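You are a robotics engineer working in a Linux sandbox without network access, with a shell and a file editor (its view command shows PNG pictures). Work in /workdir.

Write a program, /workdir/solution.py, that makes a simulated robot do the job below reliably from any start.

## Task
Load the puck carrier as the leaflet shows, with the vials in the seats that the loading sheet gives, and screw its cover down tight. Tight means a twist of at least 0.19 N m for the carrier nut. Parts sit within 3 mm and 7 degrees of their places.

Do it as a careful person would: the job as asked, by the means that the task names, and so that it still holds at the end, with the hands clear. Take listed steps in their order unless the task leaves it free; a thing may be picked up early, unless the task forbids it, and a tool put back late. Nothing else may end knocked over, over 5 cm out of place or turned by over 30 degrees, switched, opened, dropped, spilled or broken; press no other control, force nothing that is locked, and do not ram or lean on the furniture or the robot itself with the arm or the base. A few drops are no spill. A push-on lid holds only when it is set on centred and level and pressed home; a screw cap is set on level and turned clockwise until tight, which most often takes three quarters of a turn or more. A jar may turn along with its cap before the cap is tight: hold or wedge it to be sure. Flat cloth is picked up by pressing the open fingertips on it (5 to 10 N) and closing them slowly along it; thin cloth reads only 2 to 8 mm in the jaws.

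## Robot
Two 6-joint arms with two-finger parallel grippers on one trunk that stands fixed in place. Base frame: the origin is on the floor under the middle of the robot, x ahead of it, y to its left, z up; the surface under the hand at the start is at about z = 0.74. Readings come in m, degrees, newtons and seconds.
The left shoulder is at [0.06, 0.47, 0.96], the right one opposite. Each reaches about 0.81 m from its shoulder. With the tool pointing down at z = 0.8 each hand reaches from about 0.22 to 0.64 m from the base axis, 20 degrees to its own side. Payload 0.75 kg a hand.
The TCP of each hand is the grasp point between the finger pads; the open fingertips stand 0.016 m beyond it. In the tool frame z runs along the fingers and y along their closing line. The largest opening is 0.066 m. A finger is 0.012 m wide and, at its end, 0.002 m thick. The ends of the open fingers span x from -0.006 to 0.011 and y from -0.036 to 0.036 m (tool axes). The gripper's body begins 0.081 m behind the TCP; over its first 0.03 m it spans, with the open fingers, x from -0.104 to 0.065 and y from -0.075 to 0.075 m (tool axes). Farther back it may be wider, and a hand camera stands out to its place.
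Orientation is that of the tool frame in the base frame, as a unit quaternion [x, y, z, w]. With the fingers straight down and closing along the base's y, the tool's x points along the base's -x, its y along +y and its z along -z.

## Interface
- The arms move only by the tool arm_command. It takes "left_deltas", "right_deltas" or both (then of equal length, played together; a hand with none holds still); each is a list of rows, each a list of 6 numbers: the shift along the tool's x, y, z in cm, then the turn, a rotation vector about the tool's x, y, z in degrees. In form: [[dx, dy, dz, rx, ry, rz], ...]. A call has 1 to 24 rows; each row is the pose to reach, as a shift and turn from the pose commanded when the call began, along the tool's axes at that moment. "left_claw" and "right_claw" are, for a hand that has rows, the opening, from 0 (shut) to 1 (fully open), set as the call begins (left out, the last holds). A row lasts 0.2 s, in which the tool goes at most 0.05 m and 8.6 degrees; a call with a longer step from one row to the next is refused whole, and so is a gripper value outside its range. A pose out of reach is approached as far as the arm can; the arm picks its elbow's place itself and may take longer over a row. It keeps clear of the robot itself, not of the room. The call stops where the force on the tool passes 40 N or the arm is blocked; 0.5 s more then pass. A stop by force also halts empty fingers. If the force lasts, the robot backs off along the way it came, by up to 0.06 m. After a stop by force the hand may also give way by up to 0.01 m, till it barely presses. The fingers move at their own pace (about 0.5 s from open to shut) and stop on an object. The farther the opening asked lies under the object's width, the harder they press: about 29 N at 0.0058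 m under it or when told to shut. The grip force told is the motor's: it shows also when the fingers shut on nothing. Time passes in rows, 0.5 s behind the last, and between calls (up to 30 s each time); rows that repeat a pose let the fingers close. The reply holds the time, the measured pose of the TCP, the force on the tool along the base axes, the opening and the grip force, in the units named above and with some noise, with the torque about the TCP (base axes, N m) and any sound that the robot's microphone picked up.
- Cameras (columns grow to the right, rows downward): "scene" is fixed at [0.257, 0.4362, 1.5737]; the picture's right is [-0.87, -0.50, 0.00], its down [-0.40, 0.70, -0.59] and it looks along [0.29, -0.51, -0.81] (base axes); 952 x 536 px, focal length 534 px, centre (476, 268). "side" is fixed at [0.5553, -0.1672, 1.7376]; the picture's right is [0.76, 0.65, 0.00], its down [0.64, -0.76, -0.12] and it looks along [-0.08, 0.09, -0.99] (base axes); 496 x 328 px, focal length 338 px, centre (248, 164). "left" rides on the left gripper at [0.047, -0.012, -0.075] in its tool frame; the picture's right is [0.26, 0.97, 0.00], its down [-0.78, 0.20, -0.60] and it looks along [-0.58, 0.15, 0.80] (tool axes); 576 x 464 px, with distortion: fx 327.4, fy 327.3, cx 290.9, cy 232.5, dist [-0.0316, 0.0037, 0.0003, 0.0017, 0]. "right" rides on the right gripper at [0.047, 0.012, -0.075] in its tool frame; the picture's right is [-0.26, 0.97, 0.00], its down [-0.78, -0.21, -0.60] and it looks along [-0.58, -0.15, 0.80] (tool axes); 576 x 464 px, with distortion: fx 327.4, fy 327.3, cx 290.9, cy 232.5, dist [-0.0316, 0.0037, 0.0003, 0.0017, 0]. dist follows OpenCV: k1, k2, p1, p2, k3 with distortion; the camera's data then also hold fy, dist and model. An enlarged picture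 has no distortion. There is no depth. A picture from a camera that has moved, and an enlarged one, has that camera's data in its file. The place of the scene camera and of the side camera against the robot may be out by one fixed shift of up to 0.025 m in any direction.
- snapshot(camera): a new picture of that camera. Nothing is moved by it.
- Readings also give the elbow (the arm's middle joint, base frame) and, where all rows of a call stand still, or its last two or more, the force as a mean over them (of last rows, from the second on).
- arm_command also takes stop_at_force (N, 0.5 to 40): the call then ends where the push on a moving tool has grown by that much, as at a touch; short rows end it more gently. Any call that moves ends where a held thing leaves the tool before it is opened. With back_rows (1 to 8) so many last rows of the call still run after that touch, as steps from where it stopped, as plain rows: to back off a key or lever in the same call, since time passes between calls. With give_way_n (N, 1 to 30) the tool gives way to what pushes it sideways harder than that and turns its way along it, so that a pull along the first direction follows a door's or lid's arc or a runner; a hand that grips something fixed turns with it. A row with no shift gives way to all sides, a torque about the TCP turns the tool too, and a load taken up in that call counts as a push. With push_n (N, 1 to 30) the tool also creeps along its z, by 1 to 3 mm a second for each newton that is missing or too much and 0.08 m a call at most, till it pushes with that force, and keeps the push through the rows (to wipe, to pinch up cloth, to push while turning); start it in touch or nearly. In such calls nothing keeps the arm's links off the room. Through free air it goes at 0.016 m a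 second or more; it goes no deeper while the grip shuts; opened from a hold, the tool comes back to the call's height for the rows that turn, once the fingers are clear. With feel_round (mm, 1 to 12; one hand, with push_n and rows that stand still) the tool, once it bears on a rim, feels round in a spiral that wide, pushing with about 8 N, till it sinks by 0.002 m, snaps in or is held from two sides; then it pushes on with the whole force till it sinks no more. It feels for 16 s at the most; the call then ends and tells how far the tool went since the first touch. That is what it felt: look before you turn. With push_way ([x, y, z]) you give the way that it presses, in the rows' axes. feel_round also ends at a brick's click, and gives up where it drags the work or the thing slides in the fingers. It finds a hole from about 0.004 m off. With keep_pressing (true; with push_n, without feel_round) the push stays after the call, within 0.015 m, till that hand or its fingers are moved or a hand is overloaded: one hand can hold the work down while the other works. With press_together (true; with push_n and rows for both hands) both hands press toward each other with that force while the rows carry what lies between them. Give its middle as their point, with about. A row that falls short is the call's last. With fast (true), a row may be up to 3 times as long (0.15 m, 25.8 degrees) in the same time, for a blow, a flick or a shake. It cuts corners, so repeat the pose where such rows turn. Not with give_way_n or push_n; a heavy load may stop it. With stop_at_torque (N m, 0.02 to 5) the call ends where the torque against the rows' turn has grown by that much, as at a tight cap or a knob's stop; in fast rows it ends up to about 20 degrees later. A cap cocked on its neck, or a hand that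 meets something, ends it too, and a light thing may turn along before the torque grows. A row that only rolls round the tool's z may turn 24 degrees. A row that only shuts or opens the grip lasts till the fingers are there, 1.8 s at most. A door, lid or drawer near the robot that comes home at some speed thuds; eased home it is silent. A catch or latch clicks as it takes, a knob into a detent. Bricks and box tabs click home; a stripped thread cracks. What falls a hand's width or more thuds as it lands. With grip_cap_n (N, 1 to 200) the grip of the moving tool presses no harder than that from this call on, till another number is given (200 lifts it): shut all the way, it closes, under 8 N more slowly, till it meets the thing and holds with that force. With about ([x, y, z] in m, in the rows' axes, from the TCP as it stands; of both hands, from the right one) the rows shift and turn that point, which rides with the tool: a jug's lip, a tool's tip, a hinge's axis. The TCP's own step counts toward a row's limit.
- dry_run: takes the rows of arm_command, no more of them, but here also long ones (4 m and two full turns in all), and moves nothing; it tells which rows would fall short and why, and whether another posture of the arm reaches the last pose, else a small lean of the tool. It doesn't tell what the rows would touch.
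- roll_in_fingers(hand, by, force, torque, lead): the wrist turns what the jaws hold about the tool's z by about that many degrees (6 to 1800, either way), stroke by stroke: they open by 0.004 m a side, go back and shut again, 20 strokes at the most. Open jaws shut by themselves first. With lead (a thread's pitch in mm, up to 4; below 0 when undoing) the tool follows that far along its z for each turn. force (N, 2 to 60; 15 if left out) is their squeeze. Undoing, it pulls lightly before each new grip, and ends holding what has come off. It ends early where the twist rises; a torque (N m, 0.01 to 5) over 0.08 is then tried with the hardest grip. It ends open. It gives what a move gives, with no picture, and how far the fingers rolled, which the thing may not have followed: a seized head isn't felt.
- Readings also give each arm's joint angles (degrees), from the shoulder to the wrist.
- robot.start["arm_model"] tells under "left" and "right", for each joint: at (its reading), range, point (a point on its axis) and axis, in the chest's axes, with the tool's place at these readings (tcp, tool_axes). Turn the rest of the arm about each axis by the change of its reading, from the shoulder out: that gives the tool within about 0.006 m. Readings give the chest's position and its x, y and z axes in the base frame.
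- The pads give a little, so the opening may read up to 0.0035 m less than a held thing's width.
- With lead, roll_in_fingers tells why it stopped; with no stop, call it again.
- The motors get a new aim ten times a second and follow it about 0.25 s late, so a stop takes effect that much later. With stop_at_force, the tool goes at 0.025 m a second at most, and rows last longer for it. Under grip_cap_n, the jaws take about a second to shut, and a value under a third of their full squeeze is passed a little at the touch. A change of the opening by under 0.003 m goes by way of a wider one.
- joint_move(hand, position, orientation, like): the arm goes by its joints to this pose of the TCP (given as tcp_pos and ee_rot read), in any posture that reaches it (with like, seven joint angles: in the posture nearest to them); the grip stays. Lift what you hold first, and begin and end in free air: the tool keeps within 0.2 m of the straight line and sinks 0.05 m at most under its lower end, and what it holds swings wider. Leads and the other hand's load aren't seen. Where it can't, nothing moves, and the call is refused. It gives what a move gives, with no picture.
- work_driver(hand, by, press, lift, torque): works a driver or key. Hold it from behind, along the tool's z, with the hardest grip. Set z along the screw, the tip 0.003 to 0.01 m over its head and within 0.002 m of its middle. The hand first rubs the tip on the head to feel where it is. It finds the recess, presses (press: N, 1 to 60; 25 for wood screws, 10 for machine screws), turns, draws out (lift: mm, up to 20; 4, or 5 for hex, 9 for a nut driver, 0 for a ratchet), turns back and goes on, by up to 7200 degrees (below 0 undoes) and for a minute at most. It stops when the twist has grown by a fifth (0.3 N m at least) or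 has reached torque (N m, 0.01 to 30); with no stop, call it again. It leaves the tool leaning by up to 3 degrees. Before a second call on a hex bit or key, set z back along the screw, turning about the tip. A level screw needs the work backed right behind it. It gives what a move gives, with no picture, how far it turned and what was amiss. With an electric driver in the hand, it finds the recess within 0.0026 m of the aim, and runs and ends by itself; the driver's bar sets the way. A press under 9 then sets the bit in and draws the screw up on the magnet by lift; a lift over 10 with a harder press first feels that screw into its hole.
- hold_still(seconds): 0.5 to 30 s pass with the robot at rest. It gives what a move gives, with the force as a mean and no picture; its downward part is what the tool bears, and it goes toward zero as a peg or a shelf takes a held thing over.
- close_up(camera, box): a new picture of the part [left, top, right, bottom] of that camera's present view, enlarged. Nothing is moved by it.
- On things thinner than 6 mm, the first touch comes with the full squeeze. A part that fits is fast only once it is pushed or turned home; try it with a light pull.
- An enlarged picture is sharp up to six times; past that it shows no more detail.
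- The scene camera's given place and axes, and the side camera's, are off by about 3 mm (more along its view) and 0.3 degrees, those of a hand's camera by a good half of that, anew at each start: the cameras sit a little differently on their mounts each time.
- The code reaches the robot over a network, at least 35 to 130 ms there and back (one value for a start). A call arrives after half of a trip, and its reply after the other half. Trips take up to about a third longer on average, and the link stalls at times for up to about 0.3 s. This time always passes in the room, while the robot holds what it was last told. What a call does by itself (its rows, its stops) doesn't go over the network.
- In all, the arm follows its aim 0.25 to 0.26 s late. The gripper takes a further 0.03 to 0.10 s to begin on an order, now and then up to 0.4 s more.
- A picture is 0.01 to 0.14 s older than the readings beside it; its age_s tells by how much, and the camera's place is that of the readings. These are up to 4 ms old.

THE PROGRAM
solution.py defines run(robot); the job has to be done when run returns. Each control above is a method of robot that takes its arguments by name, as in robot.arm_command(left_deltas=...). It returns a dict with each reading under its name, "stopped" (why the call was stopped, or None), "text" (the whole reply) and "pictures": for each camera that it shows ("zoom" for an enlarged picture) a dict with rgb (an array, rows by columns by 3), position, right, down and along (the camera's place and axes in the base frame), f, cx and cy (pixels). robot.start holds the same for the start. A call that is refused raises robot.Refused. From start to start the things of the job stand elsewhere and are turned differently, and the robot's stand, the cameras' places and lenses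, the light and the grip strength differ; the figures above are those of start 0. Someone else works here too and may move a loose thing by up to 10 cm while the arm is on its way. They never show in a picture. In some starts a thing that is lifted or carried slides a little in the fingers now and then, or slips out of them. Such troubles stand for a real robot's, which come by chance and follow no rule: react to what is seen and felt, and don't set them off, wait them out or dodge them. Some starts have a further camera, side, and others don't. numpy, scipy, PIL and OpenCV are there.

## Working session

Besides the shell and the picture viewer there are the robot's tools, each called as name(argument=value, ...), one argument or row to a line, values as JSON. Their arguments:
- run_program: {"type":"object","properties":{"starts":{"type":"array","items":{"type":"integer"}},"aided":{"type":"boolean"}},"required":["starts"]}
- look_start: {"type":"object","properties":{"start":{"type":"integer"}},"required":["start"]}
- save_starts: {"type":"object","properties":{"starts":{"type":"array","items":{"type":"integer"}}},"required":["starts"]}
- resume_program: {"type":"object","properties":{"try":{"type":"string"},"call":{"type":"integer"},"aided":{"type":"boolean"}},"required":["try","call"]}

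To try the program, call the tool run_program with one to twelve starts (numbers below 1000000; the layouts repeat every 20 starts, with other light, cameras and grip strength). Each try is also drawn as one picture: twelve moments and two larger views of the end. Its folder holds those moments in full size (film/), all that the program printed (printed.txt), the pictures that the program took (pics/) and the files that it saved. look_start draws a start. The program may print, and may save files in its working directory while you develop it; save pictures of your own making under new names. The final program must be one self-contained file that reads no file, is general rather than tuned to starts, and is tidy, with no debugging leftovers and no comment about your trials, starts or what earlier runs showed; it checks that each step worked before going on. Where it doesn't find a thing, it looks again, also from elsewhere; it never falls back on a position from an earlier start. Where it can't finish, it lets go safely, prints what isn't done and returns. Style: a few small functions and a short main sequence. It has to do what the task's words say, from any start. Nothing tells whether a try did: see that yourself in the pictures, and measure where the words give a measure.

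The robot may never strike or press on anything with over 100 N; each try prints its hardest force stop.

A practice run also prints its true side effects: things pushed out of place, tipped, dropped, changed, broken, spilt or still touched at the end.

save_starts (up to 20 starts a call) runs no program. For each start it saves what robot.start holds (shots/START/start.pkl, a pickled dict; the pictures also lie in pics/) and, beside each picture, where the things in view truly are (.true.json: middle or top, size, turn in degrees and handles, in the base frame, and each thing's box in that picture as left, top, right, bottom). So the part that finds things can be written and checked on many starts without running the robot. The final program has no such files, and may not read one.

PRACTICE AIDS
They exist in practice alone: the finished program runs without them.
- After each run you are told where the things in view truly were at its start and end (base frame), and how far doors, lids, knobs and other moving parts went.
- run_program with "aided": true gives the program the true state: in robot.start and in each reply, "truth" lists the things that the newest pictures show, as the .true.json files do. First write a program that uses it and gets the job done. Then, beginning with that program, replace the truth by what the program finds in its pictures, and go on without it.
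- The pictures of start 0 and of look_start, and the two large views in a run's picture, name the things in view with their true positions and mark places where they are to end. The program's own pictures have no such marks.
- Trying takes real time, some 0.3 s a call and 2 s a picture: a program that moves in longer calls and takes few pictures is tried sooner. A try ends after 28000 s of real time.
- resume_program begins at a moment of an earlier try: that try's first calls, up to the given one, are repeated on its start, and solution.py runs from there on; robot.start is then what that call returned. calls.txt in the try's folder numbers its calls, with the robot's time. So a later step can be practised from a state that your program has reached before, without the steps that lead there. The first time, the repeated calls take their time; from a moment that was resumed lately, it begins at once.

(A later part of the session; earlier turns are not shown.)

```bash
cd /workdir && sed -n 1,480p solution.py
```

```text
"""Load the puck carrier: pucks, vials, cover and nut, in the leaflet's order.

Lengths are in millimetres and angles in degrees. Each part is located by fitting its edges to a
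picture. The hand that works measures both the part it holds and that part's place with its own
camera, so the errors of its motor readings cancel.
"""
import itertools
from collections import Counter
from contextlib import suppress

import cv2
import numpy as np
from numpy.linalg import inv, norm
from scipy.spatial.transform import Rotation

# ---------------------------------------------------------------- poses

UP = np.array([0.0, 0.0, 1.0])


def turn(axis, degrees):
    return Rotation.from_euler(axis, degrees, degrees=True).as_matrix()


def pose(place=(0, 0, 0), axes=np.eye(3)):
    result = np.eye(4)
    result[:3, :3], result[:3, 3] = axes, place
    return result


def flat(x, y, z, yaw=0.0):
    return pose((x, y, z), turn("z", yaw))


def raised(frame, height):
    return pose(UP * height) @ frame


def apply(frame, points):
    return np.asarray(points, float) @ frame[:3, :3].T + frame[:3, 3]


def unit(vectors):
    return vectors / (norm(vectors, axis=-1, keepdims=True) + 1e-12)


def wrap(degrees):
    return (degrees + 180) % 360 - 180


def yaw_of(frame):
    return np.degrees(np.arctan2(frame[1, 0], frame[0, 0]))


def tilt_of(frame):
    return np.degrees(np.arccos(np.clip(frame[2, 2], -1, 1)))


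def toppled(frame):
    return tilt_of(frame) > 15


def lying(frame):
    return 15 < tilt_of(frame) < 165


def nudge(step):
    """The pose for a shift and a rotation vector in degrees."""
    return pose(step[:3], cv2.Rodrigues(np.radians(np.asarray(step[3:], float)))[0])


def step_of(frame):
    return np.r_[frame[:3, 3], Rotation.from_matrix(frame[:3, :3]).as_rotvec(degrees=True)]


# ---------------------------------------------------------------- the parts' shapes

TABLE = 740.0
WELL_X, PIN_X = 45.0, 75.5
WELL_FLOOR, DECK, POST_TOP, PIN_TOP, STUD_TOP = 10.0, 16.0, 58.0, 70.0, 76.3
PUCK_TOP, SEAT_FLOOR = 22.0, 6.0
VIAL_TOP, COVER_TOP, NUT_TOP, BOARD_TOP = 40.0, 8.0, 16.0, 12.0
SEATS = [apply(flat(0, 0, 0, 36 + 72 * k), (21, 0, 0))[:2] for k in range(5)]
WELLS = {"orange": flat(-WELL_X, 0, WELL_FLOOR, 180), "teal": flat(WELL_X, 0, WELL_FLOOR)}
DIAGRAMS = [flat(45, -63.5, BOARD_TOP), flat(-45, -63.5, BOARD_TOP, 180)]
SLOTS = [flat(x, y, 3) for y in (35, 85) for x in range(-76, 77, 38)]


def line(start, end, count, facing=UP):
    """Edge samples: each row holds a point, the edge's direction and the side it is seen from."""
    start, end = np.array(start, float), np.array(end, float)
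    points = start + (end - start) * (np.arange(count)[:, None] + 0.5) / count
    return np.c_[points, np.tile(np.r_[unit(end - start), facing], (count, 1))]


def arc(centre, radius, count, first=0, last=360, side=0):
    """A level arc that is seen from above or, with side 1 or -1, from its outside or inside."""
    angles = np.radians(first + (last - first) * (np.arange(count) + 0.5) / count)
    out = np.c_[np.cos(angles), np.sin(angles), np.zeros(count)]
    return np.c_[out * radius + centre, np.cross(UP, out), out * side + UP * (not side)]


def rectangle(half_x, half_y, z, corner, side=0):
    """The straight stretches of a rectangle with round corners."""
    edges = []
    for yaw, (out, half) in zip((0, 90, 180, 270), [(half_x, half_y), (half_y, half_x)] * 2):
        stretch = line((out, corner - half, z), (out, half - corner, z), int(half / 2), (side, 0, not side))
        edges.append(carried(flat(0, 0, 0, yaw), stretch))
    return np.vstack(edges)


def carried(frame, edges):
    return np.c_[apply(frame, edges[:, :3]), edges[:, 3:6] @ frame[:3, :3].T, edges[:, 6:] @ frame[:3, :3].T]


class Thing:
    """A rigid part, with its origin in the middle of its foot.

    Rods and bulk are upright cylinders (x, y, radius, bottom, top) that hide what lies behind
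    them; the flanks of rods also count as edges. Spots are points of known colour. Face is the
    height of most edges, and faint the contrast at which an edge counts half. The fingers span its
    width at the height of its waist. After a fall it rests at one of its tilts.
    """

    def __init__(self, name, edges, face, rods=(), bulk=(), spots=(), faint=0.08, width=0, waist=0, tilts=(0,)):
        self.name, self.edges, self.face, self.faint = name, np.vstack(edges), face, faint
        self.rods, self.bulk, self.spots = list(rods), list(bulk), list(spots)
        self.width, self.waist, self.tilts = width, UP * waist, tilts
        self.radius = norm(self.edges[:, :2], axis=1).max()
        self.round = np.allclose((self.edges[:, :2] * self.edges[:, 3:5]).sum(1), 0)
        self.slim = self.face > 3 * self.radius
        self.fading = 0.25  # the share of its spots that may fail to show their colour
        self.lost, self.twins = False, []  # twins are things that it could be taken for
        self.depot = None  # where it can be set down
        self.parent, self.local, self.children = None, np.eye(4), []

    @property
    def pose(self):
        return self.parent.pose @ self.local if self.parent else self.local

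    @pose.setter
    def pose(self, frame):
        self.local = inv(self.parent.pose) @ frame if self.parent else frame

    @property
    def crown(self):
        """A level frame in the middle of its face."""
        return pose(apply(self.pose, UP * self.face))

    def attach(self, parent, local=None):
        """Make it ride on another thing or a hand, or stand by itself if parent is None."""
        frame = self.pose
        if self.parent:
            self.parent.children.remove(self)
        if parent:
            parent.children.append(self)
        self.parent = parent
        self.pose = frame if local is None else parent.pose @ local

    def root(self):
        return self.parent.root() if isinstance(self.parent, Thing) else self

    def family(self):
        return [self] + [member for child in self.children for member in child.family()]


def make_carrier():
    edges = [rectangle(92, 44, DECK, 6), arc((0, 0, POST_TOP), 7, 20), arc((0, 0, STUD_TOP), 1.9, 10)]
    rods = [(0, 0, 7, DECK, POST_TOP), (0, 0, 3, POST_TOP, STUD_TOP - 1)]
    spots = []
    for colour, well in WELLS.items():
        x, pin = well[0, 3], np.sign(well[0, 3]) * PIN_X
        edges += [arc((x, 0, DECK), 35, 60), arc((pin, 0, PIN_TOP), 1.3, 8),
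                  line((x - 20, -37.2, 16.7), (x + 20, -37.2, 16.7), 14),
                  line((x - 20, -44, 2.5), (x + 20, -44, 2.5), 14, (0, -1, 0))]
        for end in (x - 20, x + 20):
            edges += [line((end, -37.2, 16.7), (end, -44, 16.7), 3),
                      line((end, -44, 4), (end, -44, DECK), 4, (0, -1, 0))]
        rods.append((pin, 0, 2.5, DECK, PIN_TOP - 1))
        spots += [((x + along, -41, 16.7), colour) for along in (-14, -7, 0, 7, 14)]
    return Thing("carrier", edges, DECK, rods, spots=spots, width=14)


def make_puck(colour):
    edges = [arc((*seat, PUCK_TOP), 6.25, 24) for seat in SEATS]
    for z, side in ((PUCK_TOP, 0), (0.5, 1)):
        edges += [arc((0, 0, z), 33.3, (last - first) // 4, first, last, side)
                  for first, last in ((6, 59), (121, 239), (301, 354))]
        edges += [line((-16, s * 28.85, z), (16, s * 28.85, z), 14, (0, s * side, not side)) for s in (1, -1)]
    edges += [line((27.2, y, PUCK_TOP), (33, y, PUCK_TOP), 5) for y in (3.3, -3.3)]
    edges.append(line((27.2, -3.3, PUCK_TOP), (27.2, 3.3, PUCK_TOP), 5))
    spots = [((*(-seat * scale), PUCK_TOP), colour) for seat in SEATS for scale in (0.4, 1.1)]
    bulk = [(0, 0, 28.4, 1, PUCK_TOP)] + [(x, y, 19, 1, PUCK_TOP) for x in (-10, 9) for y in (-9, 9)]
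    return Thing(f"{colour} puck", edges, PUCK_TOP, bulk=bulk, spots=spots, width=58, waist=PUCK_TOP - 6)


def make_vial(colour):
    edges = [arc((0, 0, VIAL_TOP - 0.3), 5.8, 24, side=-1), arc((0, 0, 23), 6, 24, side=1),
             arc((0, 0, 0.5), 5.4, 24, side=1)]
    spots = [((x, y, VIAL_TOP), colour) for x, y in ((2, 0), (-1, 2), (-1, -2))]
    rods = [(0, 0, 5.7, 1, 22), (0, 0, 6, 23, 39)]
    return Thing(f"{colour} vial", edges, VIAL_TOP - 8, rods, spots=spots, width=12, waist=VIAL_TOP - 7,
                 tilts=(0, 35, 90))


def make_board():
    edges = [rectangle(105, 110, BOARD_TOP, 12), carried(flat(0, -57.5, 0), rectangle(95, 42.5, BOARD_TOP, 0))]
    edges += [arc((*slot[:2, 3], BOARD_TOP), 6.5, 16) for slot in SLOTS]
    for diagram in DIAGRAMS:
        edges += [arc(diagram[:3, 3], radius, 32) for radius in (30.5, 33.5)]
        edges += [arc(apply(diagram, (*seat, 0)), 8, 16) for seat in SEATS]
    return Thing("vial board", edges, BOARD_TOP, bulk=[(*slot[:2, 3], 20, 0, BOARD_TOP) for slot in SLOTS])


def make_cover():
    edges = [rectangle(87, 28, COVER_TOP, 6), rectangle(87, 28, 0, 6, side=1)]
    for x, radius in ((-PIN_X, 3.3), (0, 4), (PIN_X, 3.3)):
        edges += [arc((x, 0, z), radius, 16) for z in (0, COVER_TOP)]
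    return Thing("cover", edges, COVER_TOP, faint=0.03, width=56, waist=COVER_TOP / 2)


def make_nut():
    below = [arc((0, 0, 0), 3.6, 32), arc((0, 0, 0), 7, 12), arc((0, 0, -5), 7, 32), arc((0, 0, -5.2), 11.8, 48)]
    edges = [arc((0, 0, NUT_TOP - 0.2), 11.8, 48), arc((0, 0, NUT_TOP), 3.7, 24), arc((0, 0, 0.2), 7, 20, side=1),
             arc((0, 0, 5.5), 12.3, 32, side=1), arc((0, 0, NUT_TOP - 0.5), 12.3, 32, side=1),
             carried(pose(axes=turn("x", 180)), np.vstack(below))]
    rods = [(0, 0, 12.3, 5.8, NUT_TOP - 0.7), (0, 0, 7, 0.2, 5.3)]
    return Thing("nut", edges, NUT_TOP, rods, faint=0.05, width=25, waist=NUT_TOP - 7, tilts=(0, 45, 90, 180))


def make_fingers(opening):
    corners = [((8.4, 2.9, 15), (14.6, 15.5, -15)), ((8.4, -0.1, 15), (-1, -0.1, 15)),
               ((-1, -0.1, 15), (-18.7, 4.7, -35)), ((2.3, 1.9, -2.5), (-9.4, 5, -35))]
    edges = [line(*[(x, side * (y + opening / 2), z) for x, y, z in ends], 24, -UP)
             for ends in corners for side in (1, -1)]
    return Thing("fingers", edges, 0, faint=0.2)


def finger_gap(points, opening):
    """About how far points, given in the tool's frame, lie outside the fingers."""
    x, out, back = points[..., 0], np.abs(points[..., 1]) - opening / 2, 15.5 - points[..., 2]
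    wedge = np.max([-back, back - 85, x - 7.6 - 0.24 * back, -1 - 0.35 * back - x], axis=0)
    knuckle = np.hypot(x - 16, back - 68) - 13
    across = np.maximum(0.1 * back - out, out - np.minimum(1.8 + 0.43 * back, 28))
    return np.maximum(np.minimum(wedge, knuckle), across)


# ---------------------------------------------------------------- seeing

HUES = {"red": 28, "orange": 56, "yellow": 82, "green": 150, "teal": 205, "blue": 245, "purple": 298}
FOUND, GOOD, SURE = 0.33, 0.44, 0.53  # ratings of a fit, from the least that counts to one that leaves no doubt


class Picture:
    """A camera's picture as log brightness and two log colour ratios, and the camera's pose.

    Hands are those that may be in the picture; the first of them carries the camera. Blockers are
    things that may hide others.
    """

    def __init__(self, data, hands=()):
        self.hands, self.blockers = hands, [load for hand in hands for load in hand.children]
        self.pose = hands[0].pose @ hands[0].mount if hands else camera_pose(data)
        self.focal = np.array([data["f"], data.get("fy", data["f"])])
        self.centre = np.array([data["cx"], data["cy"]]) - 0.5
        self.distortion = data.get("dist", np.zeros(5))
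        self.size = np.array(data["rgb"].shape[1::-1])
        logs = np.log(cv2.GaussianBlur(data["rgb"].astype("f4"), (0, 0), 0.9) + 20)
        self.tone = logs @ np.array([[1 / 3, 1, 0.5], [1 / 3, -1, 0.5], [1 / 3, 0, -1]], "f4")
        tints = self.tone[::4, ::4, 1:].reshape(-1, 2)
        self.tone[..., 1:] -= np.median(np.r_[tints[norm(tints, axis=1) < 0.35], [[0, 0]]], axis=0)

    def pixels(self, frame, points):
        """Where points, given in a frame, appear."""
        ahead = apply(inv(self.pose) @ frame, points)
        x, y = np.moveaxis(ahead[..., :2] / np.maximum(ahead[..., 2:], 1), -1, 0)
        k1, k2, p1, p2, _ = self.distortion
        r = np.minimum(x * x + y * y, 3)
        gain = 1 + k1 * r + k2 * r * r + 2 * p1 * y + 2 * p2 * x
        return np.stack([x * gain + p2 * r, y * gain + p1 * r], axis=-1) * self.focal + self.centre

    def sample(self, pixels):
        grid = pixels.astype("f4").reshape(len(pixels), -1, 2)
        tones = cv2.remap(self.tone, grid, None, cv2.INTER_LINEAR, borderMode=cv2.BORDER_REPLICATE)
        return tones.reshape(*pixels.shape[:-1], 3)

    def holds(self, pixels):
        return ((pixels > 3) & (pixels < self.size - 4)).all(axis=-1)

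    def scale(self, frame):
        """Pixels to the millimetre at a place."""
        return self.focal[0] / norm(frame[:3, 3] - self.pose[:3, 3])

    def box(self, frame, radius):
        """The part of the picture that shows a radius round a place."""
        half = self.size / 2 * np.clip(2 * radius * self.scale(frame) / self.size[1], 1 / 6, 0.95)
        middle = np.clip(self.pixels(frame, np.zeros(3)), half, self.size - half)
        return np.r_[middle - half, middle + half].round().astype(int).tolist()


def camera_pose(data):
    axes = Rotation.from_matrix(np.c_[data["right"], data["down"], data["along"]]).as_matrix()
    return pose(np.array(data["position"]) * 1000, axes)


def tint_of(colour):
    return turn("z", HUES[colour])[:2, 0] if colour in HUES else np.zeros(2)


def colour_of(tone):
    """The name of a tone's colour; a bright tone without one has None."""
    if norm(tone[1:]) > 0.25:
        return max(HUES, key=lambda colour: tint_of(colour) @ tone[1:])
    return "black" if tone[0] < np.log(110) else None


def behind_rods(points, eye, rods):
    hidden, rays = np.zeros(len(points), bool), eye - points
    for x, y, radius, bottom, top in rods:
        enter, leave = np.sort((np.array([[bottom], [top]]) - points[:, 2]) / (rays[:, 2] + 1e-9), axis=0).clip(0, 1)
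        offset = points[:, :2] - (x, y)
        nearest = np.clip(-(offset * rays[:, :2]).sum(1) / (rays[:, :2] ** 2 + 1e-9).sum(1), enter, leave)
        hidden |= (leave > enter + 1e-4) & (norm(offset + nearest[:, None] * rays[:, :2], axis=1) < radius - 0.1)
    return hidden


def behind_fingers(points, eye, opening):
    """Which points the fingers hide from an eye; all are given in the tool's frame."""
    rays = points - eye
    depths = np.minimum(norm(eye) + np.arange(-75, 35, 2.5), norm(rays, axis=1)[:, None] - 2)
    return finger_gap(eye + depths[..., None] * unit(rays)[:, None], opening).min(axis=1) < 0.8


def in_sight(picture, thing, points):
    """Which points of a thing are hidden neither by other things nor by fingers."""
    free = picture.holds(picture.pixels(thing.pose, points))
    for other in {*thing.root().family(), *picture.blockers}:
        into = inv(other.pose)
        free &= ~behind_rods(apply(into @ thing.pose, points), (into @ picture.pose)[:3, 3], other.rods + other.bulk)
    for hand in picture.hands:
        into = hand.mount @ inv(picture.pose) if hand is picture.hands[0] else inv(hand.pose)
        free &= ~behind_fingers(apply(into @ thing.pose, points), (into @ picture.pose)[:3, 3], hand.opening)
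    return free


def outline(picture, thing, alone=False):
    """The edge samples of a thing, and of what it carries, that the picture should show."""
    edges = []
    for member in [thing] if alone else thing.family():
        eye = (inv(member.pose) @ picture.pose)[:3, 3]
        facing = (unit(eye - member.edges[:, :3]) * member.edges[:, 6:]).sum(1)
        own = [member.edges[facing > 0.05 + 0.25 * member.round * abs(member.edges[:, 8])]]
        for x, y, radius, bottom, top in member.rods:
            bearing = np.arctan2(eye[1] - y, eye[0] - x)
            aside = np.arccos(min(radius / np.hypot(eye[0] - x, eye[1] - y), 1))
            for angle in (bearing + aside, bearing - aside):
                foot = x + radius * np.cos(angle), y + radius * np.sin(angle)
                own.append(line((*foot, bottom), (*foot, top), int(max((top - bottom) / 2.5, radius))))
        edges.append(carried(inv(thing.pose) @ member.pose, np.vstack(own)))
    edges = np.vstack(edges)
    return edges[in_sight(picture, thing, edges[:, :3])]


def spots_of(thing):
    """The spots of a thing and of what it carries: their points and their tints."""
    rows = [np.r_[apply(inv(thing.pose) @ member.pose, point), tint_of(colour)]
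            for member in thing.family() for point, colour in member.spots if colour in HUES]
    return np.hsplit(np.reshape(rows, (-1, 5)), [3])


def colours_agree(picture, thing):
    """The share of a thing's spots in sight that have their colour."""
    points, tints = spots_of(thing)
    seen = in_sight(picture, thing, points)
    if seen.sum() < 3:
        return 1.0
    tones = picture.sample(picture.pixels(thing.pose, points[seen]))[:, 1:]
    return np.mean((tones * tints[seen]).sum(1) > np.maximum(0.1, 0.85 * norm(tones, axis=1)))


def mistaken(picture, thing):
    """Whether a loose vial is being fitted to another vial or, end on, to a mere cap or dot of the sheet."""
    if thing.parent or not thing.slim:
        return False
    ray = unit((thing.crown - picture.pose)[:3, 3])
    cap = colour_of(picture.sample(picture.pixels(thing.pose, [thing.waist]))[0])
    end_on = abs(ray @ thing.pose[:3, 2]) > (0.91 if thing.lost and not toppled(thing.pose) else 0.97)
    return (thing.name != f"{cap} vial" or end_on
            or any(norm(np.cross((twin.crown - thing.crown)[:3, 3], ray)) < 14 for twin in thing.twins))


def nearest_edges(picture, pixels, normals, window, faint):
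    """For each sample, how far along its normal the picture has an edge, and how good that is."""
    steps = np.arange(-np.ceil(2.5 * window) - 1, np.ceil(2.5 * window) + 1.01, 0.5)
    across = pixels[:, None] + steps[:, None] * normals[:, None]
    strips = [picture.sample(across + k * normals[:, None, ::-1] * (1, -1)) for k in (-1.5, 0, 1.5)]
    mean = sum(strips) / 3
    contrast = norm(mean[:, 4:] - mean[:, :-4], axis=2)
    askew = norm(strips[0] - strips[2], axis=2)[:, 3:-3] / 1.5
    before, here, after, steps = contrast[:, :-2], contrast[:, 1:-1], contrast[:, 2:], steps[3:-3]
    merit = (here > before) * (here >= after) * np.exp(-0.5 * (steps / window) ** 2)
    merit = merit * here / (here + faint) * np.maximum(1 - (askew / (here + 1e-6)) ** 2, 0)
    best = np.arange(len(pixels)), merit.argmax(axis=1)
    bend = np.minimum(before[best] - 2 * here[best] + after[best], -1e-6)
    return steps[best[1]] + np.clip(0.25 * (before[best] - after[best]) / bend, -0.25, 0.25), merit[best]


def edge_pull(picture, frame, edges, slack, faint):
    """The normal equations that move edge samples onto the picture's edges, and their merits."""
    points, window = edges[:, :3], slack * max(picture.scale(frame), 2.5)
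    pixels = picture.pixels(frame, points)
    normals = unit(picture.pixels(frame, points + 0.1 * edges[:, 3:6]) - pixels)[:, ::-1] * (1, -1)
    misses, merits = nearest_edges(picture, pixels, normals, window, faint)
    slopes = np.array([((picture.pixels(frame @ nudge(step / 100), points) - pixels) * normals).sum(1) * 100
                       for step in np.eye(6)])
    weighted = slopes * merits / (window + 0.5) ** 2
    return weighted @ slopes.T, weighted @ misses, merits.sum(), len(merits)


def fit(pictures, thing, spread, slack=1.6, alone=False):
    """Move a thing onto the pictures' edges, which lie within about slack of it, and rate the fit.

    Spread tells how unsure its pose is: three shifts and three turns, in its own axes.
    """
    guess, firmness = thing.pose, np.diag(1 / np.square(spread))
    enough = 0.4 * min(np.sum(thing.edges[:, 8] >= 0), 300)
    for slacks in (np.geomspace(slack, 0.45, 9), (0.8, 0.45, 0.45)):
        views = [(picture, outline(picture, thing, alone)) for picture in pictures]
        if sum(len(edges) for _, edges in views) < enough / 2:
            return 0.0
        for near in slacks:
            pulls = [edge_pull(picture, thing.pose, edges, near, thing.faint) for picture, edges in views if len(edges)]
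            stiffness, pull, merit, count = map(sum, zip(*pulls))
            pull = pull - firmness @ step_of(inv(guess) @ thing.pose)
            thing.pose = thing.pose @ nudge(np.linalg.solve(stiffness + firmness, pull))
    if mistaken(pictures[0], thing):
        return 0.0
    return merit / max(count, enough) * min(colours_agree(pictures[0], thing) + thing.fading, 1)


def plan_view(picture, plane, cell, half, faint):
    """The picture laid onto a level plane: edge directions (angles doubled) and tints per cell."""
    ticks = (np.arange(4 * half + 2) - 2 * half - 0.5) * cell / 2
    pixels = picture.pixels(plane, np.dstack([*np.meshgrid(ticks, ticks), np.zeros((len(ticks),) * 2)]))
    tones = cv2.GaussianBlur(picture.sample(pixels), (0, 0), 0.8)
    dy, dx = np.gradient(tones, axis=(0, 1))
    slope = np.sqrt((dx * dx + dy * dy).sum(2, keepdims=True))
    directions = np.dstack([(dx * dx - dy * dy).sum(2), 2 * (dx * dy).sum(2)]) / (slope * (slope + faint / 2) + 1e-9)
    tints = tones[..., 1:] / np.maximum(norm(tones[..., 1:], axis=2, keepdims=True), 0.5)
    field = (np.dstack([directions, tints]) * picture.holds(pixels)[..., None]).astype("f4")
    return cv2.resize(cv2.GaussianBlur(field, (0, 0), 1), None, fx=0.5, fy=0.5, interpolation=cv2.INTER_AREA)


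def likely_poses(picture, thing, guess, reach, swing):
    """Rated poses of a thing within reach of a guess and turned by up to swing."""
    thing.pose, fallen = guess, thing.round and lying(guess)
    size, swing = (thing.face, swing) if fallen else (thing.radius, swing * (not thing.round))
    edges = outline(picture, thing) if swing < 180 else thing.edges[thing.edges[:, 8] > 0]
    (points, tints), plane = spots_of(thing), thing.crown
    eye = picture.pose[:3, 3] - plane[:3, 3]
    cell = max(size / 60, 1.5 / picture.scale(plane), 0.8)
    half, cells = int(1.3 * size / cell) + 8, int(reach / cell)
    field = plan_view(picture, plane, cell, half + cells, thing.faint)

    def cast(frame, places):
        rays = apply(inv(plane) @ frame, places) - eye
        return (eye[:2] - rays[:, :2] * eye[2] / np.minimum(rays[:, 2:], -1)) / cell + half

    rated = []
    for yaw in np.linspace(-swing, swing, 2 * int(np.radians(swing) * (size + thing.radius) / cell / 3 + 0.5) + 1):
        thing.pose = frame = plane @ flat(0, 0, 0, yaw) @ inv(plane) @ guess
        edges = outline(picture, thing) if fallen else edges
        places = cast(frame, np.r_[edges[:, :3], points])
        x, y = unit(cast(frame, edges[:, :3] + 0.1 * edges[:, 3:6]) - places[:len(edges)]).T
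        values = np.r_[np.c_[y * y - x * x, -2 * x * y, 0 * x, 0 * x], np.c_[0 * tints, 3 * tints]]
        stencil = np.zeros((2 * half + 3, 2 * half + 3, 4), "f4")
        np.add.at(stencil, tuple(np.clip(places + 1.5, 0, 2 * half + 2).astype(int).T[::-1]), values)
        votes = cv2.matchTemplate(field, stencil[1:-1, 1:-1], cv2.TM_CCORR)
        for _ in range(3):
            _, vote, _, peak = cv2.minMaxLoc(votes)
```

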